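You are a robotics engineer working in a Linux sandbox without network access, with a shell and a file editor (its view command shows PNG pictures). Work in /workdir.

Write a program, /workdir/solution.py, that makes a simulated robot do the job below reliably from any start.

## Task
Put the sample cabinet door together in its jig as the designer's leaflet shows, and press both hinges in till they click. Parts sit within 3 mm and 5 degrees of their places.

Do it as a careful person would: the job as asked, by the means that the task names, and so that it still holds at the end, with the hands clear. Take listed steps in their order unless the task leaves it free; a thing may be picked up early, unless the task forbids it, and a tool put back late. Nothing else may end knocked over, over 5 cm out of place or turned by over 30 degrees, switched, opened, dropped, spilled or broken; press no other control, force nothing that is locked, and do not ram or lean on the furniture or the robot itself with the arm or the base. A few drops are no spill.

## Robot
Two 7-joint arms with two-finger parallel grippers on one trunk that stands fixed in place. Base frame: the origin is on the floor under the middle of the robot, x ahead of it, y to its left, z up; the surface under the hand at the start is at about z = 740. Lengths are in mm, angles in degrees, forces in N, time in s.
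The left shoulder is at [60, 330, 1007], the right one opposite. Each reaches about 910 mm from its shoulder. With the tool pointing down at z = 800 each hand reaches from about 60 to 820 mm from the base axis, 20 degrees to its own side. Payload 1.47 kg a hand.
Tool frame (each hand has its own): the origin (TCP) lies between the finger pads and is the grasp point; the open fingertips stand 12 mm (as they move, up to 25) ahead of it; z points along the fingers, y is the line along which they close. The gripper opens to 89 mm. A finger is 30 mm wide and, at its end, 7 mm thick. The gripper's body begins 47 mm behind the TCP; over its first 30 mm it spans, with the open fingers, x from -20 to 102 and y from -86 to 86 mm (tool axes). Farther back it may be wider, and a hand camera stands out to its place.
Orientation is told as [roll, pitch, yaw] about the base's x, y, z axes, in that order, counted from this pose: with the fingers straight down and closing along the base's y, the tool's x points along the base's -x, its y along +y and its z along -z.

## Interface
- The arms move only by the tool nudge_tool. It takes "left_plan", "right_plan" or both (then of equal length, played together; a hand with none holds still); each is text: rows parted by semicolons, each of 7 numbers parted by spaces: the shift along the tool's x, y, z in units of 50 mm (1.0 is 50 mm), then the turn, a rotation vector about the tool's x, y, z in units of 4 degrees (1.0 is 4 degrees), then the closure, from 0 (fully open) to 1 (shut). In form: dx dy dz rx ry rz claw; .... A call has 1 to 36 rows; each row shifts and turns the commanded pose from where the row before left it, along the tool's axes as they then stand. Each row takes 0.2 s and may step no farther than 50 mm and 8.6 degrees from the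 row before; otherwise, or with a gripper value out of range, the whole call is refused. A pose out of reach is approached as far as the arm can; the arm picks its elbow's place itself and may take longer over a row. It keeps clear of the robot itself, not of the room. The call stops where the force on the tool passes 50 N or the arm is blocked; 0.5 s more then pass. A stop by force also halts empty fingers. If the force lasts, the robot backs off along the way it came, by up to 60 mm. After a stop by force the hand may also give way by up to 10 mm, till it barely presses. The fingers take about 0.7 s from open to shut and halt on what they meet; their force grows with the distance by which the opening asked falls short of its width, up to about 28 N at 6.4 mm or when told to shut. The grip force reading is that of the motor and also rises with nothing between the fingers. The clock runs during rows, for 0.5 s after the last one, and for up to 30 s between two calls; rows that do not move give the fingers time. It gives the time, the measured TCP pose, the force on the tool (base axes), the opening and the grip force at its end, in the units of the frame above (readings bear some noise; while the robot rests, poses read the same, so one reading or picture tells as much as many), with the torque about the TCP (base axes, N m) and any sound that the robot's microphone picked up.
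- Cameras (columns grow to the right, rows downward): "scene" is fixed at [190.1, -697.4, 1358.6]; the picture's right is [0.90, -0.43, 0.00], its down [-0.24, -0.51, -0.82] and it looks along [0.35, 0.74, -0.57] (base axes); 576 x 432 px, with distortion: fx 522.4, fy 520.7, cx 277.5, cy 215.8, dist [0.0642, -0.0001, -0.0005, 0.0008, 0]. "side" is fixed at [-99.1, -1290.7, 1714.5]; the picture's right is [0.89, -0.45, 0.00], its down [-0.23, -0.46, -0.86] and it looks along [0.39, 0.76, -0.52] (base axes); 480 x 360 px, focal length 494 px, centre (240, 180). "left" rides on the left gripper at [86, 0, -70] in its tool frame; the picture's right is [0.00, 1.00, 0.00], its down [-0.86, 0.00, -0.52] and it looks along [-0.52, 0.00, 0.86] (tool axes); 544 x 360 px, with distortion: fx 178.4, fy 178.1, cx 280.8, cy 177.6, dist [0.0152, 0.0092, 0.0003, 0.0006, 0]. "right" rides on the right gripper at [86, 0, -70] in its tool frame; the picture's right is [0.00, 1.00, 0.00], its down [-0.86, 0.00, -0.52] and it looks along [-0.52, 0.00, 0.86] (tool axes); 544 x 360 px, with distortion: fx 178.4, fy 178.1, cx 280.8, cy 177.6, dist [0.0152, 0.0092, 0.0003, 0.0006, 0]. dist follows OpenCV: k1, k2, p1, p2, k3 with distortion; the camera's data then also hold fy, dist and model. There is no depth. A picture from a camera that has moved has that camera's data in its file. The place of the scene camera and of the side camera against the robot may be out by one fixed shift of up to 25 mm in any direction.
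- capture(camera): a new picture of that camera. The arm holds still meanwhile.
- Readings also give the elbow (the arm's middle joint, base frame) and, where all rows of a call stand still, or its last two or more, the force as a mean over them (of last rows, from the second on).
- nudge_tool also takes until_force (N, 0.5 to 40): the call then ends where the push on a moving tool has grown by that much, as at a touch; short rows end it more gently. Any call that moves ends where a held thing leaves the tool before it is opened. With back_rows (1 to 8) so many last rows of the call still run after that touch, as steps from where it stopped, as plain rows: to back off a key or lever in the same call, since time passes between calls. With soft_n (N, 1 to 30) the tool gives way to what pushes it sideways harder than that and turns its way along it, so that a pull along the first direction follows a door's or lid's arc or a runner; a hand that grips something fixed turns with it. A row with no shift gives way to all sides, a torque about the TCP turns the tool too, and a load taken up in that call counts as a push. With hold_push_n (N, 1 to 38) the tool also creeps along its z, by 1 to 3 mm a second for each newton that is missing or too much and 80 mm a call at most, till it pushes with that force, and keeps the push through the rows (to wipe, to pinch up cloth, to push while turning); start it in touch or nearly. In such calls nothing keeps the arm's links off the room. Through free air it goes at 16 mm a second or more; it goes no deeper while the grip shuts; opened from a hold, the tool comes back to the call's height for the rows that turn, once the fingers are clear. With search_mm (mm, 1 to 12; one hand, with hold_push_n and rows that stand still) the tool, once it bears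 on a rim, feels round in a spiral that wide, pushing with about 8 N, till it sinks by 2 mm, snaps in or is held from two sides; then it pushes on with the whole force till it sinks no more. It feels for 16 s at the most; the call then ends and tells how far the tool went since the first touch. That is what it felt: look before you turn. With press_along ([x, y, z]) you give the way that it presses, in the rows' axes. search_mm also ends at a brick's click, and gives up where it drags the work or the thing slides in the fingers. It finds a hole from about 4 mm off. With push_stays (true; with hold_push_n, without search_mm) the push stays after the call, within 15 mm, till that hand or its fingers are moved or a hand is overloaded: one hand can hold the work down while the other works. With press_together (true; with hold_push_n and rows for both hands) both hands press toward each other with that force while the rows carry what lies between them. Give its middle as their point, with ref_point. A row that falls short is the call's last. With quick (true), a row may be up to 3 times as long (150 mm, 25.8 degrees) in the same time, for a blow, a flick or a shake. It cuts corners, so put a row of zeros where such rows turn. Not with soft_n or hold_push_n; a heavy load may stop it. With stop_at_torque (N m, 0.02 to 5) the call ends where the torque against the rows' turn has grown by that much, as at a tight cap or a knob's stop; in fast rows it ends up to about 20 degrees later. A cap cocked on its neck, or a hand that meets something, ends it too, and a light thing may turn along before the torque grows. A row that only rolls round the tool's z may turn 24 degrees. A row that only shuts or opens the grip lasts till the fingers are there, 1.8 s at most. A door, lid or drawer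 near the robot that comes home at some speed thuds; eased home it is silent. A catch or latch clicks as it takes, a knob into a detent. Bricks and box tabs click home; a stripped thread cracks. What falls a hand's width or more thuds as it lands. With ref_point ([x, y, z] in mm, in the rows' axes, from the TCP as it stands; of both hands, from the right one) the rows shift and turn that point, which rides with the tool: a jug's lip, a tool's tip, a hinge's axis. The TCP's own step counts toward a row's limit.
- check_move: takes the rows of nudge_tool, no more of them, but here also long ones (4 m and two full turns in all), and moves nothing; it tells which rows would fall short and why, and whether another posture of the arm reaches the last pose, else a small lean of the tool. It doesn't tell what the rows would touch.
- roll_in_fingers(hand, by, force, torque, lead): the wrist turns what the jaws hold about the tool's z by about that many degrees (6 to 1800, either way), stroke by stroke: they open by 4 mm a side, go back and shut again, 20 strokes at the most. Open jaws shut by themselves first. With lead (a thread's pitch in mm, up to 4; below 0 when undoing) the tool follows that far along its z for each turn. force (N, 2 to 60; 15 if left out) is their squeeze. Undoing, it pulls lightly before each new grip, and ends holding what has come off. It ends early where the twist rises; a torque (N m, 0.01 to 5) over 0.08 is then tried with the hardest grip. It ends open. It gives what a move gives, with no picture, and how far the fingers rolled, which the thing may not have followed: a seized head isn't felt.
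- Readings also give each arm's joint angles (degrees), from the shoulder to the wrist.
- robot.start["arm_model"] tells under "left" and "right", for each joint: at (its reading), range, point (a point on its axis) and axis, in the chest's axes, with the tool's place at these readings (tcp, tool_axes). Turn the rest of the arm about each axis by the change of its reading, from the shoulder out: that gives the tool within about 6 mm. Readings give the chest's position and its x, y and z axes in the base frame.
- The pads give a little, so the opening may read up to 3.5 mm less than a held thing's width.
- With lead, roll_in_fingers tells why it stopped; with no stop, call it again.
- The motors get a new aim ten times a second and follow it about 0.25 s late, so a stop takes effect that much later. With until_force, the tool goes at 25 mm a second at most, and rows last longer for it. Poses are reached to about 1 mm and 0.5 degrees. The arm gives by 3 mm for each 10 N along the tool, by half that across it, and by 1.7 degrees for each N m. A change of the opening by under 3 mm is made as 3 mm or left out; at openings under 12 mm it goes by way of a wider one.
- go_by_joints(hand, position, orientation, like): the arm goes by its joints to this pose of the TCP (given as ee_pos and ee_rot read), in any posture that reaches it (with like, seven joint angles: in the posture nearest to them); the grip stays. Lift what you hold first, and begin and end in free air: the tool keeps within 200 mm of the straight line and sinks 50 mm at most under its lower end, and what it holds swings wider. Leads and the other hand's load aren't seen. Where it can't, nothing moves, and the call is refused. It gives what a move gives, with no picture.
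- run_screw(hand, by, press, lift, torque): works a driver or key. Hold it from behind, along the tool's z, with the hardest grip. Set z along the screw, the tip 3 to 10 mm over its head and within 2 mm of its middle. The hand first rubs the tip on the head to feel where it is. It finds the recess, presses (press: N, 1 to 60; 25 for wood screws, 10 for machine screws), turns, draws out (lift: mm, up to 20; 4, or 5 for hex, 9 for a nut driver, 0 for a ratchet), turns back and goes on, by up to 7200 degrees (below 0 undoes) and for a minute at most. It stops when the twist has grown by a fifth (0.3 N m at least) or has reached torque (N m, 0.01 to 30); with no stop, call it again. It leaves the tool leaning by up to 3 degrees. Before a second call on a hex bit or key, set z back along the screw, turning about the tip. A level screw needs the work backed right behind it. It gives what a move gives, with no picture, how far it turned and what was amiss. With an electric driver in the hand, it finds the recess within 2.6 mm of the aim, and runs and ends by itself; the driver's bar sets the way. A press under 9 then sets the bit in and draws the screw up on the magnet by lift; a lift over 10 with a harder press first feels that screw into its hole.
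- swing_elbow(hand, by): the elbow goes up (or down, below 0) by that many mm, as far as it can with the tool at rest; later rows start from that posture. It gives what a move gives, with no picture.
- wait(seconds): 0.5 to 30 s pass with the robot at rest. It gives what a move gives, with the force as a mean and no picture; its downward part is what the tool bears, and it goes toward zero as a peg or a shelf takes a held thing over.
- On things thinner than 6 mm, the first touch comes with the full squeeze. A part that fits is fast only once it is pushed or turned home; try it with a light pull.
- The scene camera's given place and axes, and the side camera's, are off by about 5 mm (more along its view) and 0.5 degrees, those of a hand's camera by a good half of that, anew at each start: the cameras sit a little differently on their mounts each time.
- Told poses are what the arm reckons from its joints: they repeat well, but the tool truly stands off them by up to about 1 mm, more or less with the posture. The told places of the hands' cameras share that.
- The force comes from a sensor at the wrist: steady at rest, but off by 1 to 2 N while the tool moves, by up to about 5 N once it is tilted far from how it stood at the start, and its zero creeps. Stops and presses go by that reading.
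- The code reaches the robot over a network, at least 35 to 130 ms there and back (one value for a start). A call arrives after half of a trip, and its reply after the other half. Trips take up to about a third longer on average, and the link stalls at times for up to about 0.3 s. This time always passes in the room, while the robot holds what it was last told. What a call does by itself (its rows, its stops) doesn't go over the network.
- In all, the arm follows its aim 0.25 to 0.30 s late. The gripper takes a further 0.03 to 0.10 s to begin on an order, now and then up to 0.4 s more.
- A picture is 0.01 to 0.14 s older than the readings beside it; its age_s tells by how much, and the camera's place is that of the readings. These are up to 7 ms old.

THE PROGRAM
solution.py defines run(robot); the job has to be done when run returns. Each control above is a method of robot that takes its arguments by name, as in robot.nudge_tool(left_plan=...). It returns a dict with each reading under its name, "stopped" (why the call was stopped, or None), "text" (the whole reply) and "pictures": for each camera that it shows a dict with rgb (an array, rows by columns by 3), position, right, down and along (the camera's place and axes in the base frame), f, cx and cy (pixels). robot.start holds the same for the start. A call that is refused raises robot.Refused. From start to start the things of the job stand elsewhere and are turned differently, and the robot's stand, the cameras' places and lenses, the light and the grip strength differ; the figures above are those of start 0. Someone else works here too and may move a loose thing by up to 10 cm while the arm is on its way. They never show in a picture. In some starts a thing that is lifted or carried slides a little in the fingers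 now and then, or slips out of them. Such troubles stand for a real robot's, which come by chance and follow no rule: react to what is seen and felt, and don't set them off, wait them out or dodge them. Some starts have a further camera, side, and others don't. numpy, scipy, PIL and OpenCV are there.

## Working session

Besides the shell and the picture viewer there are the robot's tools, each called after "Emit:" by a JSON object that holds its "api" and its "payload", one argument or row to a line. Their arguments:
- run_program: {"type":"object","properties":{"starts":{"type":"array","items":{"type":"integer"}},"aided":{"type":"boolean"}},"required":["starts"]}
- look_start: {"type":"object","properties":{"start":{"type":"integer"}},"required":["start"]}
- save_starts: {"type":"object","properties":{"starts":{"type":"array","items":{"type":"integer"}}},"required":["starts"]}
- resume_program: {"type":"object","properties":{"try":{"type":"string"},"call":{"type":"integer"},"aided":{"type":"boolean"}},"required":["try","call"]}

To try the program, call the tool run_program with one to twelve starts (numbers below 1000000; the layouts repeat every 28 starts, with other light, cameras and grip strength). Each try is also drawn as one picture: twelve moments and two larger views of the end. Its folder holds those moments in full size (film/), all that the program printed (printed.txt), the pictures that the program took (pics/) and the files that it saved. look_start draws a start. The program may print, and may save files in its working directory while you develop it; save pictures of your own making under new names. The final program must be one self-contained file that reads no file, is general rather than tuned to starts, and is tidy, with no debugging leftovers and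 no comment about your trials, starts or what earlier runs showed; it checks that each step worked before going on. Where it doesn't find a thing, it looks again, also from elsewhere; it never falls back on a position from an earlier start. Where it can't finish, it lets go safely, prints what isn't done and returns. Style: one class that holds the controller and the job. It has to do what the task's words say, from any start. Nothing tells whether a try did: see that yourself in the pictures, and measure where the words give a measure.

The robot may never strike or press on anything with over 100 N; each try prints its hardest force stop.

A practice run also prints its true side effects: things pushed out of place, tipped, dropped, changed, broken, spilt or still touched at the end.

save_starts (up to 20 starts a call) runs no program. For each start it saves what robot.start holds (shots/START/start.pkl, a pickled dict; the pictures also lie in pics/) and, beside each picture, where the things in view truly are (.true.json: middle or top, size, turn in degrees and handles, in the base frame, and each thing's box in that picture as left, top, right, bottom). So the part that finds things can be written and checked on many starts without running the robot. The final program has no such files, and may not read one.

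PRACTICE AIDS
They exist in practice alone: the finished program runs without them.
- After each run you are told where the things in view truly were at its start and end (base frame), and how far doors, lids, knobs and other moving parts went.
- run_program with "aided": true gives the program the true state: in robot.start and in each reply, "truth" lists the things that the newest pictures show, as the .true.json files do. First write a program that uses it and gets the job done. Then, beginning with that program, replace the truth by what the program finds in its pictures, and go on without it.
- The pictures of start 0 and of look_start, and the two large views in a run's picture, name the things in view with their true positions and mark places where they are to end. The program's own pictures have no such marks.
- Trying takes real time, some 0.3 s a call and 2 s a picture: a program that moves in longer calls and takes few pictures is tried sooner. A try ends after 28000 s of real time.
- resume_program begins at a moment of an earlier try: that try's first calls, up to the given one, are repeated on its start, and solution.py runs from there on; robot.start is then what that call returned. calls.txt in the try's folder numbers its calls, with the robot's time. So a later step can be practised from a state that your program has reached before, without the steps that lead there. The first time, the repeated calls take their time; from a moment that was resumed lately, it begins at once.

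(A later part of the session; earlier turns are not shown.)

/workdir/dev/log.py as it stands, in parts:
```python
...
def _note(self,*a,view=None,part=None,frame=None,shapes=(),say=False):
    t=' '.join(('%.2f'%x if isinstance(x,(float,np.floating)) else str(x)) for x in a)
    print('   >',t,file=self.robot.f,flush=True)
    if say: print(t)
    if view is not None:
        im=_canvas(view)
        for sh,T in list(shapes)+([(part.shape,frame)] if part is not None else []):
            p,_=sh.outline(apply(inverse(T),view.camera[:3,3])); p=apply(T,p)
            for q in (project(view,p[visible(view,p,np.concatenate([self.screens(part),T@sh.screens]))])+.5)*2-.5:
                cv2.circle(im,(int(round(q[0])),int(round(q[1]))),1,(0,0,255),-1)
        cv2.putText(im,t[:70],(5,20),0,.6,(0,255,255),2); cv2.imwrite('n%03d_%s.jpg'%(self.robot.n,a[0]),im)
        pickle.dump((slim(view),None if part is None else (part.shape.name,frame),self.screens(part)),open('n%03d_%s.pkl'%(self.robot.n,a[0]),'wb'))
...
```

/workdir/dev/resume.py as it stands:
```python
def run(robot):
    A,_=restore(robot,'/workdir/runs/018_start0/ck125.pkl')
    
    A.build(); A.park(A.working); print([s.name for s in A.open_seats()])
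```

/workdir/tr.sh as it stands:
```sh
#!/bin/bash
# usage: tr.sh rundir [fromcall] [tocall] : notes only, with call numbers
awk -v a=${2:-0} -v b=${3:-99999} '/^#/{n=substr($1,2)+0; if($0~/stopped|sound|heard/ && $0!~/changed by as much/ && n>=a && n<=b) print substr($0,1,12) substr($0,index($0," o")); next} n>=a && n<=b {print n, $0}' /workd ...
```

Emit:
{"api": "run_program", "payload": {
  "starts": [30,33,34,35,36,37,38,39],
  "aided": true
}}

```text
start 30: the program ran to its end; ended at 1386 s after 824 calls; force stops 0; side effects: sd rail was dropped, not set down; sd rail was dropped, not set down; picture: runs/023_start30/film.png
truly, at the start (base frame, mm): end rail middle [646.0, -186.0, 791.0], turned -129.0 degrees; middle rail middle [510.0, -300.0, 780.0], turned -95.0 degrees; end rail middle [753.0, -121.0, 760.0], turned 154.0 degrees; beadboard slat middle [485.0, 280.0, 769.0], turned -90.0 degrees; beadboard slat middle [593.0, 280.0, 769.0], turned -90.0 degrees; beadboard slat middle [755.0, 280.0, 769.0], turned -90.0 degrees; beadboard slat middle [539.0, 280.0, 769.0], turned -90.0 degrees; beadboard slat middle [647.0, 280.0, 769.0], turned -90.0 degrees; beadboard slat middle [701.0, 280.0, 769.0], turned -90.0 degrees; hinge stile middle [495.0, -30.0, 771.0], turned -89.0 degrees; barrel hinge middle [481.0, -306.0, 756.0], turned 175.0 degrees; barrel hinge middle [747.0, -343.0, 756.0], turned 129.0 degrees; knob stile middle [600.0, -30.0, 771.0], turned -90.0 degrees; door kit board middle [625.0, -30.0, 756.0], turned -90.0 degrees
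truly, at the end (base frame, mm): end rail middle [615.0, -207.0, 847.0], turned 90.0 degrees; middle rail middle [615.0, -29.0, 847.0], turned -90.0 degrees; end rail middle [615.0, 148.0, 847.0], turned -90.0 degrees; beadboard slat middle [615.0, 59.0, 886.0], turned -90.0 degrees; beadboard slat middle [615.0, 59.0, 806.0], turned -90.0 degrees; beadboard slat middle [615.0, 59.0, 846.0], turned -90.0 degrees; beadboard slat middle [615.0, -118.0, 806.0], turned -90.0 degrees; beadboard slat middle [615.0, -117.0, 846.0], turned -90.0 degrees; beadboard slat middle [615.0, -117.0, 886.0], turned -90.0 degrees; hinge stile middle [615.0, -29.0, 923.0], turned -90.0 degrees; barrel hinge middle [615.0, -159.0, 947.0], turned -168.0 degrees; barrel hinge middle [615.0, 101.0, 947.0], turned -10.0 degrees
stocked 11 68s
INJECT drop rail [ 48. 141. 188.]
SETBACK
stocked 11 17s
stocked 11 28s
INJECT drop rail [ 129. -222.  203.]
SETBACK
SETBACK
INJECT drop rail [  55. -132.  138.]
SETBACK
INJECT drop slat [ 82. 117. 176.]
SETBACK
FALSE slat [691.  79. 769.] 6.84
The door is assembled.

start 33: the program ran to its end; ended at 1813 s after 976 calls; force stops 0; side effects: none; picture: runs/023_start33/film.png
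truly, at the start (base frame, mm): end rail middle [379.0, -183.0, 757.0], turned 160.0 degrees; middle rail middle [743.0, -49.0, 760.0], turned 172.0 degrees; end rail middle [710.0, -293.0, 760.0], turned 12.0 degrees; beadboard slat middle [435.0, 330.0, 769.0], turned -90.0 degrees; beadboard slat middle [543.0, 330.0, 769.0], turned -90.0 degrees; beadboard slat middle [705.0, 330.0, 769.0], turned -90.0 degrees; beadboard slat middle [489.0, 330.0, 769.0], turned -90.0 degrees; beadboard slat middle [597.0, 330.0, 769.0], turned -90.0 degrees; beadboard slat middle [651.0, 330.0, 769.0], turned -90.0 degrees; hinge stile middle [445.0, 20.0, 771.0], turned -89.0 degrees; barrel hinge middle [675.0, -362.0, 756.0], turned 173.0 degrees; barrel hinge middle [554.0, -368.0, 756.0], turned 21.0 degrees; knob stile middle [550.0, 20.0, 771.0], turned -90.0 degrees; door kit board middle [575.0, 20.0, 756.0], turned -90.0 degrees
truly, at the end (base frame, mm): end rail middle [565.0, -157.0, 847.0], turned 90.0 degrees; middle rail middle [675.0, 136.0, 760.0], turned -180.0 degrees; end rail middle [565.0, 20.0, 847.0], turned -90.0 degrees; beadboard slat middle [435.0, 330.0, 769.0], turned -90.0 degrees; beadboard slat middle [565.0, 119.0, 806.0], turned -90.0 degrees; beadboard slat middle [705.0, 330.0, 769.0], turned -90.0 degrees; beadboard slat middle [489.0, 330.0, 769.0], turned -90.0 degrees; beadboard slat middle [597.0, 330.0, 769.0], turned -90.0 degrees; beadboard slat middle [651.0, 330.0, 769.0], turned -90.0 degrees; hinge stile middle [445.0, 20.0, 771.0], turned -89.0 degrees; barrel hinge middle [675.0, -362.0, 756.0], turned 173.0 degrees; barrel hinge middle [554.0, -368.0, 756.0], turned 21.0 degrees
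truly, parts that move: drink can ring pull turns from 0 (shut) to 100 (open) degrees: -0 at the start, -0 to -0 on the way, -0 at the end
INJECT drop rail [ 128. -147.  143.]
SETBACK
INJECT drop rail [-185. -203.   69.]
SETBACK
SETBACK
stocked 11 24s
SETBACK
FALSE slat [773. 137. 772.] 205.05
SETBACK
FALSE slat [773. 136. 773.] 98.60
SETBACK
FALSE slat [773. 136. 773.] 98.76
SETBACK
FALSE slat [773. 136. 773.] 98.59
SETBACK
FALSE slat [792.  30. 753.] 158.06
SETBACK
FALSE slat [786. -44. 760.] 211.46
stocked 11 17s
FALSE slat [785. -40. 760.] 208.10
SETBACK
FALSE slat [778. 112. 765.] 106.22
SETBACK
FALSE slat [778. 112. 766.] 105.87
SETBACK
FALSE slat [779. 124. 767.] 104.58
SETBACK
FALSE slat [784. -36. 762.] 204.07
SETBACK
FALSE slat [789. -25. 755.] 197.67
Not in place: the middle rail, the left end rail, the teal slat of row 1, the cream slat of row 1, the teal slat of row 2, the cream slat of row 2, the teal slat of row 3, the cream slat of row 3, the hinge stile, the left hinge, the right hinge

start 34: the program ran to its end; ended at 1847 s after 955 calls; force stops 0; side effects: none; picture: runs/023_start34/film.png
truly, at the start (base frame, mm): end rail middle [512.0, -364.0, 771.0], turned -103.0 degrees; middle rail middle [685.0, -103.0, 760.0], turned -96.0 degrees; end rail middle [712.0, -222.0, 760.0], turned 26.0 degrees; beadboard slat middle [435.0, 330.0, 769.0], turned -90.0 degrees; beadboard slat middle [543.0, 330.0, 769.0], turned -90.0 degrees; beadboard slat middle [705.0, 330.0, 769.0], turned -90.0 degrees; beadboard slat middle [489.0, 330.0, 769.0], turned -90.0 degrees; beadboard slat middle [597.0, 330.0, 769.0], turned -90.0 degrees; beadboard slat middle [651.0, 330.0, 769.0], turned -90.0 degrees; hinge stile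 middle [445.0, 20.0, 771.0], turned -89.0 degrees; barrel hinge middle [721.0, -315.0, 756.0], turned -112.0 degrees; barrel hinge middle [643.0, -381.0, 747.0], turned -94.0 degrees; knob stile middle [550.0, 20.0, 771.0], turned -90.0 degrees; door kit board middle [575.0, 20.0, 756.0], turned -90.0 degrees
truly, at the end (base frame, mm): end rail middle [565.0, 197.0, 847.0], turned -90.0 degrees; middle rail middle [565.0, 20.0, 847.0], turned 90.0 degrees; end rail middle [565.0, -158.0, 847.0], turned 89.0 degrees; beadboard slat middle [435.0, 330.0, 769.0], turned -90.0 degrees; beadboard slat middle [565.0, 108.0, 806.0], turned -90.0 degrees; beadboard slat middle [565.0, 109.0, 846.0], turned -90.0 degrees; beadboard slat middle [514.0, 148.0, 769.0], turned -96.0 degrees; beadboard slat middle [565.0, -68.0, 806.0], turned -90.0 degrees; beadboard slat middle [582.0, -38.0, 784.0], turned -93.0 degrees; hinge stile middle [445.0, 20.0, 771.0], turned -89.0 degrees; barrel hinge middle [721.0, -315.0, 756.0], turned -112.0 degrees; barrel hinge middle [643.0, -381.0, 747.0], turned -94.0 degrees
truly, parts that move: drink can ring pull turns from 0 (shut) to 100 (open) degrees: -0 at the start, -0 to -0 on the way, -0 at the end
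SETBACK
SETBACK
FALSE slat [667. 155. 770.] 7.02
INJECT drop slat [-76. 309.  79.]
SETBACK
FALSE slat [667. 155. 769.] 6.92
INJECT drop slat [-49. 131. 295.]
SETBACK
SETBACK
FALSE slat [769. 106. 793.] 204.12
SETBACK
FALSE slat [769. 106. 793.] 203.96
SETBACK
FALSE slat [769. 106. 793.] 204.23
SETBACK
FALSE slat [770. 107. 793.] 205.16
SETBACK
FALSE slat [770. 107. 792.] 205.10
SETBACK
FALSE slat [770. 107. 792.] 205.65
SETBACK
FALSE slat [770. 107. 791.] 205.78
SETBACK
FALSE slat [771. 107. 791.] 206.06
SETBACK
FALSE slat [771. 107. 791.] 206.17
SETBACK
FALSE slat [771. 108. 790.] 206.43
Not in place: the cream slat of row 2, the teal slat of row 3, the cream slat of row 3, the hinge stile, the left hinge, the right hinge

start 35: the program ran to its end; ended at 1474 s after 659 calls; force stops 0; side effects: none; picture: runs/023_start35/film.png
truly, at the start (base frame, mm): end rail middle [674.0, -153.0, 760.0], turned 173.0 degrees; middle rail middle [593.0, -128.0, 799.0], turned -89.0 degrees; end rail middle [735.0, -301.0, 760.0], turned 142.0 degrees; beadboard slat middle [435.0, 330.0, 769.0], turned -90.0 degrees; beadboard slat middle [543.0, 330.0, 769.0], turned -90.0 degrees; beadboard slat middle [705.0, 330.0, 769.0], turned -90.0 degrees; beadboard slat middle [489.0, 330.0, 769.0], turned -90.0 degrees; beadboard slat middle [597.0, 330.0, 769.0], turned -90.0 degrees; beadboard slat middle [651.0, 330.0, 769.0], turned -90.0 degrees; hinge stile middle [445.0, 20.0, 771.0], turned -89.0 degrees; barrel hinge middle [547.0, -286.0, 756.0], turned 148.0 degrees; barrel hinge middle [680.0, -56.0, 756.0], turned 148.0 degrees; knob stile middle [550.0, 20.0, 771.0], turned -90.0 degrees; door kit board middle [575.0, 20.0, 756.0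], turned -90.0 degrees
truly, at the end (base frame, mm): end rail middle [565.0, -157.0, 847.0], turned 90.0 degrees; middle rail middle [621.0, -76.0, 773.0], turned 2.0 degrees; end rail middle [565.0, 198.0, 847.0], turned -91.0 degrees; beadboard slat middle [435.0, 330.0, 769.0], turned -90.0 degrees; beadboard slat middle [543.0, 330.0, 769.0], turned -90.0 degrees; beadboard slat middle [705.0, 330.0, 769.0], turned -90.0 degrees; beadboard slat middle [489.0, 330.0, 769.0], turned -90.0 degrees; beadboard slat middle [597.0, 330.0, 769.0], turned -90.0 degrees; beadboard slat middle [651.0, 330.0, 769.0], turned -90.0 degrees; hinge stile middle [445.0, 20.0, 771.0], turned -89.0 degrees; barrel hinge middle [547.0, -286.0, 756.0], turned 148.0 degrees; barrel hinge middle [646.0, -344.0, 756.0], turned 31.0 degrees
truly, parts that move: drink can ring pull turns from 0 (shut) to 100 (open) degrees: -0 at the start, -0 to -0 on the way, -0 at the end
FALSE slat [787.  61. 751.] 159.15
INJECT drop rail [ 12. -52. 138.]
SETBACK
FALSE slat [787.  61. 752.] 158.68
SETBACK
FALSE slat [786.  61. 752.] 156.04
SETBACK
FALSE slat [785.  61. 753.] 214.76
SETBACK
FALSE slat [785.  61. 753.] 214.78
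SETBACK
FALSE slat [786.  61. 753.] 215.30
SETBACK
FALSE slat [785.  62. 753.] 215.24
SETBACK
FALSE slat [785.  61. 753.] 215.10
SETBACK
SETBACK
SETBACK
SETBACK
SETBACK
SETBACK
SETBACK
Not in place: the middle rail, the teal slat of row 1, the cream slat of row 1, the teal slat of row 2, the cream slat of row 2, the teal slat of row 3, the cream slat of row 3, the hinge stile, the left hinge, the right hinge

start 36: the program ran to its end; ended at 1624 s after 908 calls; force stops 0; side effects: none; picture: runs/023_start36/film.png
truly, at the start (base frame, mm): end rail middle [618.0, -165.0, 773.0], turned -90.0 degrees; middle rail middle [466.0, -313.0, 760.0], turned 35.0 degrees; end rail middle [542.0, -210.0, 780.0], turned -106.0 degrees; beadboard slat middle [485.0, 380.0, 769.0], turned -90.0 degrees; beadboard slat middle [593.0, 380.0, 769.0], turned -90.0 degrees; beadboard slat middle [755.0, 380.0, 769.0], turned -90.0 degrees; beadboard slat middle [539.0, 380.0, 769.0], turned -90.0 degrees; beadboard slat middle [647.0, 380.0, 769.0], turned -90.0 degrees; beadboard slat middle [701.0, 380.0, 769.0], turned -90.0 degrees; hinge stile middle [495.0, 70.0, 771.0], turned -89.0 degrees; barrel hinge middle [725.0, -60.0, 756.0], turned -65.0 degrees; barrel hinge middle [775.0, -246.0, 756.0], turned -168.0 degrees; knob stile middle [600.0, 70.0, 771.0], turned -90.0 degrees; door kit board middle [625.0, 70.0, 756.0], turned -90.0 degrees
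truly, at the end (base frame, mm): end rail middle [615.0, -109.0, 847.0], turned -91.0 degrees; middle rail middle [615.0, 69.0, 847.0], turned 90.0 degrees; end rail middle [615.0, 246.0, 847.0], turned -90.0 degrees; beadboard slat middle [485.0, 380.0, 769.0], turned -90.0 degrees; beadboard slat middle [615.0, 158.0, 806.0], turned -90.0 degrees; beadboard slat middle [755.0, 380.0, 769.0], turned -90.0 degrees; beadboard slat middle [539.0, 380.0, 769.0], turned -90.0 degrees; beadboard slat middle [647.0, 380.0, 769.0], turned -90.0 degrees; beadboard slat middle [701.0, 381.0, 769.0], turned -90.0 degrees; hinge stile middle [495.0, 70.0, 771.0], turned -89.0 degrees; barrel hinge middle [725.0, -60.0, 756.0], turned -65.0 degrees; barrel hinge middle [775.0, -246.0, 756.0], turned -168.0 degrees
INJECT drop rail [   3. -235.  143.]
SETBACK
INJECT drop rail [  37. -182.  127.]
SETBACK
FALSE rail [ 631. -164.  775.] 3.52
INJECT drop rail [ 63. -91.  99.]
SETBACK
INJECT drop rail [ -91. -344.   97.]
SETBACK
SETBACK
SETBACK
SETBACK
SETBACK
SETBACK
SETBACK
FALSE slat [614. -18. 800.] 99.41
FALSE slat [700. 381. 774.] 5.36
SETBACK
FALSE slat [614. -18. 801.] 98.66
SETBACK
FALSE slat [615. -18. 800.] 99.09
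SETBACK
FALSE slat [614. -18. 800.] 99.19
SETBACK
Not in place: the cream slat of row 1, the teal slat of row 2, the cream slat of row 2, the teal slat of row 3, the cream slat of row 3, the hinge stile, the left hinge, the right hinge

start 37: the program ran to its end; ended at 2039 s after 1020 calls; force stops 0; side effects: none; picture: runs/023_start37/film.png
truly, at the start (base frame, mm): end rail middle [690.0, -260.0, 760.0], turned 70.0 degrees; middle rail middle [649.0, -160.0, 760.0], turned 15.0 degrees; end rail middle [700.0, -103.0, 760.0], turned -3.0 degrees; beadboard slat middle [385.0, 280.0, 769.0], turned -90.0 degrees; beadboard slat middle [493.0, 280.0, 769.0], turned -90.0 degrees; beadboard slat middle [655.0, 280.0, 769.0], turned -90.0 degrees; beadboard slat middle [439.0, 280.0, 769.0], turned -90.0 degrees; beadboard slat middle [547.0, 280.0, 769.0], turned -90.0 degrees; beadboard slat middle [601.0, 280.0, 769.0], turned -90.0 degrees; hinge stile middle [395.0, -30.0, 771.0], turned -89.0 degrees; barrel hinge middle [582.0, -311.0, 756.0], turned -20.0 degrees; barrel hinge middle [351.0, -332.0, 756.0], turned 36.0 degrees; knob stile middle [500.0, -30.0, 771.0], turned -90.0 degrees; door kit board middle [525.0, -30.0, 756.0], turned -90.0 degrees
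truly, at the end (base frame, mm): end rail middle [515.0, -207.0, 847.0], turned 89.0 degrees; middle rail middle [515.0, -29.0, 847.0], turned -90.0 degrees; end rail middle [515.0, 148.0, 847.0], turned -89.0 degrees; beadboard slat middle [516.0, 60.0, 846.0], turned -90.0 degrees; beadboard slat middle [505.0, 273.0, 781.0], turned -82.0 degrees; beadboard slat middle [515.0, 59.0, 806.0], turned -90.0 degrees; beadboard slat middle [515.0, -118.0, 846.0], turned -90.0 degrees; beadboard slat middle [515.0, -117.0, 806.0], turned -90.0 degrees; beadboard slat middle [604.0, 5.0, 753.0], turned -90.0 degrees; hinge stile middle [395.0, -30.0, 771.0], turned -89.0 degrees; barrel hinge middle [582.0, -311.0, 756.0], turned -20.0 degrees; barrel hinge middle [351.0, -332.0, 756.0], turned 36.0 degrees
INJECT drop slat [ 68.  40. 171.]
SETBACK
INJECT drop slat [-21. 309.  79.]
SETBACK
INJECT drop slat [-10. 303. 108.]
SETBACK
FALSE slat [ 737. -128.  767.] 188.28
SETBACK
FALSE slat [ 737. -128.  767.] 188.12
SETBACK
FALSE slat [ 737. -127.  767.] 187.92
SETBACK
FALSE slat [ 737. -127.  767.] 188.02
SETBACK
FALSE slat [ 737. -127.  767.] 187.57
SETBACK
FALSE slat [ 737. -126.  767.] 187.27
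SETBACK
FALSE slat [ 737. -126.  766.] 187.03
SETBACK
FALSE slat [ 737. -125.  767.] 186.26
SETBACK
FALSE slat [ 737. -125.  767.] 186.51
SETBACK
FALSE slat [ 736. -125.  767.] 185.85
SETBACK
FALSE slat [ 736. -124.  767.] 185.56
SETBACK
FALSE slat [ 737. -136.  767.] 194.24
Not in place: the teal slat of row 3, the cream slat of row 3, the hinge stile, the left hinge, the right hinge

start 38: the program ran to its end; ended at 2009 s after 1215 calls; force stops 0; side effects: none; picture: runs/023_start38/film.png
truly, at the start (base frame, mm): end rail middle [691.0, -200.0, 760.0], turned -24.0 degrees; middle rail middle [587.0, -226.0, 770.0], turned -30.0 degrees; end rail middle [558.0, -140.0, 788.0], turned 90.0 degrees; beadboard slat middle [385.0, 280.0, 769.0], turned -90.0 degrees; beadboard slat middle [493.0, 280.0, 769.0], turned -90.0 degrees; beadboard slat middle [655.0, 280.0, 769.0], turned -90.0 degrees; beadboard slat middle [439.0, 280.0, 769.0], turned -90.0 degrees; beadboard slat middle [547.0, 280.0, 769.0], turned -90.0 degrees; beadboard slat middle [601.0, 280.0, 769.0], turned -90.0 degrees; hinge stile middle [395.0, -30.0, 771.0], turned -89.0 degrees; barrel hinge middle [608.0, -231.0, 756.0], turned 15.0 degrees; barrel hinge middle [330.0, -147.0, 751.0], turned -145.0 degrees; knob stile middle [500.0, -30.0, 771.0], turned -90.0 degrees; door kit board middle [525.0, -30.0, 756.0], turned -90.0 degrees
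truly, at the end (base frame, mm): end rail middle [515.0, -30.0, 847.0], turned 90.0 degrees; middle rail middle [515.0, -208.0, 847.0], turned 90.0 degrees; end rail middle [515.0, 148.0, 847.0], turned -90.0 degrees; beadboard slat middle [385.0, 280.0, 769.0], turned -90.0 degrees; beadboard slat middle [493.0, 280.0, 769.0], turned -90.0 degrees; beadboard slat middle [515.0, 60.0, 806.0], turned -90.0 degrees; beadboard slat middle [453.0, -92.0, 759.0], turned 92.0 degrees; beadboard slat middle [429.0, -100.0, 753.0], turned -88.0 degrees; beadboard slat middle [660.0, -91.0, 753.0], turned 109.0 degrees; hinge stile middle [395.0, -30.0, 771.0], turned -89.0 degrees; barrel hinge middle [617.0, -229.0, 756.0], turned -166.0 degrees; barrel hinge middle [330.0, -147.0, 751.0], turned -145.0 degrees
truly, parts that move: drink can ring pull turns from 0 (shut) to 100 (open) degrees: -0 at the start, -0 to -0 on the way, -0 at the end
INJECT drop slat [ 59.  19. 180.]
SETBACK
SETBACK
INJECT drop slat [-63. -62. 174.]
SETBACK
SETBACK
FALSE slat [493. 281. 766.] 3.60
FALSE slat [ 745. -110.  765.] 175.18
SETBACK
FALSE slat [494. 281. 765.] 3.98
FALSE slat [ 745. -110.  765.] 175.48
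FALSE hinge [ 330. -147.  756.] 5.21
SETBACK
FALSE slat [ 745. -109.  766.] 175.19
FALSE hinge [ 330. -148.  756.] 5.23
SETBACK
FALSE slat [494. 282. 765.] 4.22
FALSE slat [ 745. -109.  765.] 175.54
SETBACK
FALSE slat [ 746. -109.  764.] 127.19
SETBACK
FALSE slat [ 745. -109.  765.] 126.70
SETBACK
FALSE slat [750. -48. 755.] 126.83
SETBACK
FALSE slat [749. -48. 756.] 96.53
INJECT drop slat [146. -61.  63.]
SETBACK
FALSE slat [749. -48. 757.] 99.29
SETBACK
FALSE slat [749. -49. 757.] 98.79
SETBACK
FALSE slat [750. -49. 757.] 99.58
Not in place: the cream slat of row 1, the teal slat of row 2, the cream slat of row 2, the teal slat of row 3, the cream slat of row 3, the hinge stile, the left hinge, the right hinge

start 39: the program ran to its end; ended at 2153 s after 1148 calls; force stops 0; side effects: none; picture: runs/023_start39/film.png
truly, at the start (base frame, mm): end rail middle [731.0, -125.0, 760.0], turned 154.0 degrees; middle rail middle [785.0, -200.0, 760.0], turned -10.0 degrees; end rail middle [690.0, -422.0, 760.0], turned 121.0 degrees; beadboard slat middle [485.0, 280.0, 769.0], turned -90.0 degrees; beadboard slat middle [593.0, 280.0, 769.0], turned -90.0 degrees; beadboard slat middle [755.0, 280.0, 769.0], turned -90.0 degrees; beadboard slat middle [539.0, 280.0, 769.0], turned -90.0 degrees; beadboard slat middle [647.0, 280.0, 769.0], turned -90.0 degrees; beadboard slat middle [701.0, 280.0, 769.0], turned -90.0 degrees; hinge stile middle [504.0, -9.0, 771.0], turned 79.0 degrees; barrel hinge middle [720.0, -355.0, 756.0], turned -45.0 degrees; barrel hinge middle [658.0, -322.0, 756.0], turned 134.0 degrees; knob stile middle [600.0, -30.0, 771.0], turned -90.0 degrees; door kit board middle [625.0, -30.0, 756.0], turned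 -90.0 degrees
truly, at the end (base frame, mm): end rail middle [615.0, 148.0, 847.0], turned -90.0 degrees; middle rail middle [615.0, -29.0, 847.0], turned 90.0 degrees; end rail middle [615.0, -207.0, 847.0], turned 90.0 degrees; beadboard slat middle [517.0, 279.0, 761.0], turned -90.0 degrees; beadboard slat middle [583.0, 363.0, 757.0], turned 118.0 degrees; beadboard slat middle [615.0, 59.0, 806.0], turned 90.0 degrees; beadboard slat middle [540.0, 279.0, 769.0], turned -90.0 degrees; beadboard slat middle [615.0, -118.0, 806.0], turned -90.0 degrees; beadboard slat middle [615.0, -117.0, 846.0], turned -90.0 degrees; hinge stile middle [471.0, -35.0, 771.0], turned 90.0 degrees; barrel hinge middle [719.0, -356.0, 756.0], turned -134.0 degrees; barrel hinge middle [657.0, -323.0, 756.0], turned -117.0 degrees
truly, parts that move: drink can ring pull turns from 0 (shut) to 100 (open) degrees: -0 at the start, -0 to -0 on the way, -0 at the end
SETBACK
SETBACK
INJECT drop rail [ 130. -272.   90.]
SETBACK
INJECT drop slat [ -9. 256. 227.]
SETBACK
FALSE slat [827. -97. 770.] 235.36
INJECT drop slat [-114.  299.   96.]
SETBACK
FALSE slat [614.  59. 805.] 97.73
FALSE slat [859.  58. 757.] 244.98
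FALSE slat [835. -23. 761.] 235.79
SETBACK
FALSE slat [835. -24. 761.] 236.11
FALSE slat [ 828. -153.  767.] 231.23
INJECT drop slat [  2.  90. 279.]
SETBACK
FALSE slat [517. 282. 758.] 4.23
FALSE slat [ 834. -190.  759.] 202.06
SETBACK
FALSE slat [836. -92. 760.] 226.79
FALSE slat [518. 278. 767.] 6.52
SETBACK
FALSE slat [615.  59. 802.] 98.74
FALSE slat [539. 279. 765.] 3.64
FALSE slat [515. 281. 758.] 4.36
SETBACK
FALSE slat [835.  -3. 761.] 238.06
SETBACK
FALSE slat [836.  -3. 761.] 238.28
SETBACK
FALSE slat [830. -69. 767.] 222.97
SETBACK
FALSE slat [836. -92. 760.] 227.46
SETBACK
FALSE slat [829. -50. 767.] 227.96
Not in place: the teal slat of row 2, the teal slat of row 3, the cream slat of row 3, the hinge stile, the left hinge, the right hinge
```

```bash
cd /workdir && sed -i 's/    if say: print(t)/    if say and a[0] in ("ERROR",): print(t)/' dev/log.py && for s in 35 33; do echo "=== $s"; W=150 ./tr.sh 023_start$s | grep -v "feel\|press \|checkpoint\|in seat\|jig moved\|refused\| stock " | head -48; done
```

```text
=== 35
31 FALSE slat [787. 61. 751.] 159.15
31 stocked 12 35s
31 early slat None None
33 examine -1 0.79 [0. 0.]
35 examine 1 0.79 [0. -0.51]
38 examine -1 0.71 [0.44 -0.51]
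41 examine 1 0.76 [0.44 -1.51]
41 early hinge 7.54 7.44
45 examine -1 0.90 [-1.24 0.28]
45 plan right rail the left end rail 2.52 [1.98 0. 0.55] 0 45.00 [1. 0. 0. -16.22 0. -17.83] [-1.24 0.28]
48 pick 40.00 0.88 [-0.39 -0.6 0.61] 0.19
50 pick 0 0.90 [-0.24 -0.55 0.4 ] 0.16
59 grip1 0.94 [1.25 -0.04 3.4 0.15 -1.1 0.04] T[-0.1 0.4 0.2] tilt 180/1
66 grip2 0.85 [0.91 -0.81 2.88 0.1 -1.07 0.18] T[0.9 -0.4 0.1] tilt 180/1
66 sight 0.93 137 [-0.26 0.07 -0.43] -0.08
68 grip1 0.92 [0.42 -0.07 -0.04 0.01 0.68 0.06] T[-0.3 0.1 1.1] tilt 179/0
68 sight 0.92 281 [-0.09 -0.06 -0.35] -0.11
77 left 0.34
80 seated 0.73
80 early slat None None
80 plan right rail the middle rail 2.65 [2.02 0. 0.63] 0 45.00 [0.87 0. -0.5 -11.28 0. 38.46] [2.3 2.36]
84 pick 40.00 0.97 [0.4 -0.28 0.7 ] -0.18
86 pick 0 0.95 [0.3 -0.43 0.43] -0.15
92 INJECT drop rail [12. -52. 138.]
95 left inf
97 SETBACK
131 FALSE slat [787. 61. 752.] 158.68
131 stocked 12 6s
131 early slat None None
136 examine -1 0.94 [7.99 0. ]
138 examine -1 0.94 [9.99 0. ]
138 early rail None None
138 early hinge 7.54 7.43
140 examine 1 0.87 [0.32 -0.84]
144 examine -1 0.86 [2.04 -0.84]
148 examine 1 0.86 [2.04 -2.13]
148 plan right rail the right end rail 3.25 [2.03 0. 1.22] 0 45.00 [0.98 0. 0.17 -17.66 0. -4.07] [2.04 -2.13]
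151 pick 40.00 0.93 [0.24 0.29 0.16] 0.09
153 pick 0 0.90 [0.23 0.37 0.41] 0.04
161 grip1 0.88 [0.63 0.03 -0.15 0.04 -0.02 -0.03] T[0. 0.6 -0.4] tilt 0/0
161 sight 0.98 252 [-0.39 -0.25 0.03] -0.07
163 grip1 0.83 [-0.07 0. 0.11 0.03 -0.19 -0.05] T[0.9 0.3 0.4] tilt 0/0
163 sight 0.97 508 [-0.36 -0.22 -0.03] -0.02
173 left 0.06
176 seated 0.60
176 early slat None None
176 early rail None None
176 plan right hinge None 1.37 [1.22 0. 0.16] 0.00 14.00 [1. 0. 0. -22.06 0. -0. ] [0. 0.]
=== 33
30 stocked 12 49s
33 examine -1 0.95 [-1.6 0.37]
33 plan right rail the right end rail 3.28 [2.56 0.01 0.71] 0 45.00 [0.94 -0. -0.34 -20.21 -0. 8.01] [-1.6 0.37]
37 pick 40.00 0.94 [-0.15 0.03 0.85] -0.00
39 pick 0 0.95 [-0.32 0.21 0.7 ] -0.02
45 INJECT drop rail [128. -147. 143.]
#46 t88/157 o59.2 heard: thud
48 left inf
50 SETBACK
81 stocked 12 2s
86 examine 1 0.91 [0. 12.87]
88 examine 1 0.92 [0. 14.87]
88 plan right rail the middle rail 2.20 [1.51 0. 0.68] 0 22.00 [0. -0.98 0.17 0. 20.58 -4.35] [0. 14.87]
91 pick 40.00 0.89 [-0.11 0.23 -0.48] -0.13
93 pick 0 0.88 [0.04 0.15 -0.94] -0.13
102 grip1 0.82 [0.05 0.68 0. -0.24 -0.04 -0.1 ] T[0.4 1. 0.6] tilt 180/0
102 sight 1.00 158 [-0.16 -0.35 -0.53] 0.06
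104 grip1 0.81 [-0.07 0.14 -1.06 -0.21 0.08 -0.14] T[0.4 0.7 -1.1] tilt 180/0
104 sight 0.99 314 [-0.11 -0.4 -0.63] 0.05
113 left 1.04
116 seated 0.87
116 plan right rail the left end rail 2.76 [1.91 0.25 0.6 ] 0 45.00 [0.94 0. 0.34 -16.61 0. 0.91] [0. 5.66]
121 pick 40.00 0.92 [0.44 -0.04 -1.99] 0.15
123 pick 0 0.92 [0.39 0.17 -2.04] 0.19
130 grip1 0.78 [1.19 -0.11 1.41 -0.06 -0.98 0.05] T[0.9 -0. 0.5] tilt 180/1
130 sight 0.97 151 [-1.19 -0.08 -0.75] -0.07
132 grip1 0.85 [0.21 0.08 -0.08 -0.09 0.3 0.05] T[0.4 0.8 1. ] tilt 180/0
132 sight 0.98 305 [-0.97 -0.42 -0.81] -0.11
141 left 0.21
144 seated 0.76
149 examine 1 0.92 [-0.67 2. ]
149 plan right rail the right end rail 2.94 [1.91 0.35 0.68] 0 45.00 [0.94 -0. -0.34 -16.61 -0. -0.91] [-0.67 2. ]
155 pick 40.00 0.95 [0.17 0.23 0.08] -0.04
157 pick 0 0.96 [0. 0.01 -0.01] -0.06
160 INJECT drop rail [-185. -203. 69.]
163 left inf
165 SETBACK
197 stocked 12 3s
202 examine 1 0.93 [-0.58 1.39]
202 plan right rail the right end rail 3.32 [2.15 0.6 0.57] 0 45.00 [0.94 -0. -0.34 -16.61 -0. 25.84] [-0.58 1.39]
205 pick 40.00 0.95 [-0.07 0.26 -0.08] -0.12
207 pick 0 0.96 [0.15 0.06 -0.08] -0.07
216 grip1 0.80 [0.33 -0.13 -1.14 -0.09 0.67 -0. ] T[1.4 -0.5 1. ] tilt 0/0
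216 sight 0.98 246 [-1.27 0.18 -0.32] -0.00
218 grip1 0.87 [0.3 0.01 0.24 -0.02 -0.43 -0.02] T[0.2 0.1 0.7] tilt 0/0
218 sight 0.96 493 [-1.06 0.11 -0.38] -0.01
227 left -0.10
230 seated 0.75
```

```bash
cd /workdir && ls && wc -l src/*.py dev/*.py && cat build.sh rs.sh tr.sh dv.py ed.py
```

```text
__pycache__
build.sh
dev
dv.py
e1.py
e2.py
e3.py
e4.py
ed.py
geo.py
meas.py
mont.py
pics
rs.sh
runs
shots
solution.py
src
start0
t1.py
t2.py
t3.py
t4.py
t5.py
t6.py
t7.py
t8.py
tr.sh
trace.txt
truth.py
v
    18 src/a_const.py
   161 src/b_geom.py
   144 src/c_arm.py
   181 src/d_vision.py
    86 src/e_shapes.py
   463 src/f_find.py
    81 src/g_grips.py
    50 src/h_seats.py
   345 src/m_control.py
   179 src/n_plan.py
   127 src/o_handle.py
    85 src/p_job.py
   149 src/q_hands.py
   162 src/r_job.py
    34 dev/base0.py
    24 dev/drop.py
    28 dev/ex2.py
    41 dev/ex3.py
    17 dev/ex4.py
    29 dev/ex5.py
    12 dev/ex6.py
    14 dev/ex7.py
    27 dev/kin0.py
   103 dev/log.py
     4 dev/resume.py
    14 dev/survey0.py
     6 dev/survey1.py
  2584 total
#!/bin/bash
# usage: build.sh [devtail.py ...]
cd /workdir; cat src/*.py > solution.py
for f in "$@"; do cat $f >> solution.py; done
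python3 -m py_compile solution.py && wc -l solution.py
#!/bin/bash
# usage: rs.sh rundirprefix call : build a solution that resumes from a checkpoint
d=$(ls -d /workdir/runs/$1*)
cat > /workdir/dev/resume.py <<F
def run(robot):
    A,_=restore(robot,'$d/ck$(printf %03d $2).pkl')
    $3
    A.build(); A.park(A.working); print([s.name for s in A.open_seats()])
F
/workdir/build.sh dev/log.py dev/resume.py
#!/bin/bash
# usage: tr.sh rundir [fromcall] [tocall] : notes only, with call numbers
awk -v a=${2:-0} -v b=${3:-99999} '/^#/{n=substr($1,2)+0; if($0~/stopped|sound|heard/ && $0!~/changed by as much/ && n>=a && n<=b) print substr($0,1,12) substr($0,index($0," o")); next} n>=a && n<=b {print n, $0}' /workdir/runs/$1*/trace.txt | sed 's/   > //; s/  */ /g; s/\[ /[/g; s/array//g' | cut -c1-${W:-170}
# dev helpers: exec'd after src
import glob,pickle,json,time
_src=''.join(open(f).read() for f in sorted(glob.glob('/workdir/src/*.py'))); _src+=open('/workdir/dev/log.py').read(); open('/workdir/v/all.py','w').write(_src); exec(compile(_src,'/workdir/v/all.py','exec'))
from truth import things
from mont import mont
np.set_printoptions(suppress=True,precision=2,linewidth=170,legacy='1.25')
def loadviews(p):
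    V=[]
    for d in pickle.load(open(p,'rb')):
        v=SimpleNamespace(**{'paint':None,**d}); v.image=v.image.astype(np.float32); V.append(v)
    return V
def canvas(v,s=2):
    im=cv2.resize(np.clip(v.image[...,::-1]*1.15,0,255).astype(np.uint8),None,fx=s,fy=s,interpolation=cv2.INTER_CUBIC)
    return im
def dots(im,v,pts,s=2,col=(0,0,255),r=0):
    for p in project(v,pts):
        q=(p+.5)*s-.5
        if 0<=q[0]<im.shape[1]-1 and 0<=q[1]<im.shape[0]-1:
            if r: cv2.circle(im,(int(round(q[0])),int(round(q[1]))),r,col,-1)
            else: im[int(round(q[1])),int(round(q[0]))]=col
def drawshape(im,v,shape,T,s=2,col=(0,0,255),solids=NO_BOXES,r=1):
    p,_=shape.outline(apply(inverse(T),v.camera[:3,3])); p=apply(T,p)
    dots(im,v,p[visible(v,p,np.concatenate([solids,T@shape.screens]))],s,col,r)
def drawboxes(im,v,boxes,s=2,col=(0,0,255),sp=1.5):
    p,_=edge_samples(np.concatenate([box_edges(b) for b in boxes]),sp)
    dots(im,v,p[visible(v,p,np.array(boxes))],s,col)
def crop(im,v,pt,half,s):
    c=((project(v,np.array([pt],float))[0]+.5)*s).astype(int)
    pad=cv2.copyMakeBorder(im,2000,2000,2000,2000,0)
    c=np.clip(c,-1500,3000)
    return pad[c[1]+2000-half:c[1]+2000+half,c[0]+2000-half:c[0]+2000+half]
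def tile(ims,out='/workdir/v/a.png',cols=3): mont(ims,out,cols,1,1)
def fitbox(V,J,b,solids=NO_BOXES,reaches=(6,4,3,2,2),top=True,free=(0,1,2,3,5)):
    b=np.array(b,float)
    def samp(b):
        B=box(b[0:2],b[2:4],b[4:6]); E=box_edges(B,top)
        return B,E
    for reach in reaches:
        B,E=samp(b); cnt=[max(1,round(np.linalg.norm(e[1]-e[0])/2.5)) for e in E]
        def pts(b):
            E=samp(b)[1]
            return apply(J,np.concatenate([e[0]+((np.arange(c)+1.5)/(c+2))[:,None]*(e[1]-e[0]) for e,c in zip(E,cnt)]))
        T=np.concatenate([np.tile(unit(e[1]-e[0]),(c,1)) for e,c in zip(E,cnt)])@J[:3,:3].T
        P=pts(b); D=np.stack([(pts(b+0.01*np.eye(6)[k])-P)/0.01 for k in free],-1)
        rows=[]
        for v in V:
            m=visible(v,P,np.concatenate([solids,[J@B]]))
            if m.sum()<3: continue
            sl,o,w=edge_matches(v,P[m],T[m],reach)
            rows.append((np.einsum('ni,nik->nk',sl,D[m]),o,w))
        A,o,w=map(np.concatenate,zip(*rows))
        b[list(free)]+=robust_step(A,o,w,reach/2,np.zeros(len(free)),np.full(len(free),10.))
    return b
class Fake:
    class Refused(Exception): pass
    def __init__(s,n): s.start=pickle.load(open(f'/workdir/shots/{n}/start.pkl','rb'))
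def truejig(s):
    K=[t for t in things(s%28) if t['name']=='knob stile'][0]['centre']; return shift(K[0]+15,K[1],749)
import os
def dataset(s):
    c=f'/workdir/v/cache{s}.pkl'
    V=loadviews(sorted(glob.glob(f'/workdir/runs/0[01][089]_start{s}/views.pkl'))[-1])
    if not os.path.exists(c):
        for v in V: v.camera=v.tool@CAMERA_MOUNT
        pickle.dump(calibrate(V,JIG,truejig(s),NO_BOXES),open(c,'wb'))
    J,C=pickle.load(open(c,'rb'))
    for v in V: v.camera=v.tool@C[v.hand]
    return V,J,C
def truepose(t):
    return pose(t['centre'])@turn(Z,t['yaw'])
def zoomview(v,pt,half,s):
    """a view cropped round a point and enlarged; draw on it with s=1"""
    c=project(v,np.array([pt],float))[0]
    M=np.array([[s,0,half-s*c[0]],[0,s,half-s*c[1]]])
    w=SimpleNamespace(**vars(v)); w.image=cv2.warpAffine(v.image,M,(2*half,2*half),flags=cv2.INTER_CUBIC)
    w.focal=v.focal*s; w.centre=(v.centre-c)*s+half
    return w,canvas(w,1)
def balanced(s):
    R=sorted(glob.glob(f'/workdir/runs/0[01][09]_start{s}/cal.pkl'))
    if R:
        J,C,_,_=pickle.load(open(R[-1],'rb')); return loadviews(R[-1].replace('cal.pkl','views.pkl')),J,C
    V,J,C=dataset(s)
    for h in HANDS:
        W=[v for v in V if v.hand==h]
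        white=usual(colour_samples(W,apply(J,[(x,y,45) for x in (-8,8) for y in range(-190,191,10)]),J@JIG.solids))
        for v in W: v.image=v.image*(200/white).astype(np.float32)
    return V,J,C
def loadnote(p):
    d,pf,scr=pickle.load(open(p,'rb')); v=SimpleNamespace(**{'paint':None,**d}); v.image=v.image.astype(np.float32)
    return v,pf and _SH[pf[0]],pf and pf[1],scr
def sub(f,a,b,n=1):
    s=open(f).read(); assert a in s,(f,a); open(f,'w').write(s.replace(a,b,n))
def between(f,a,b,new):
    s=open(f).read(); i=s.index(a); j=s.index(b,i) if b else len(s); open(f,'w').write(s[:i]+new+s[j:])
```

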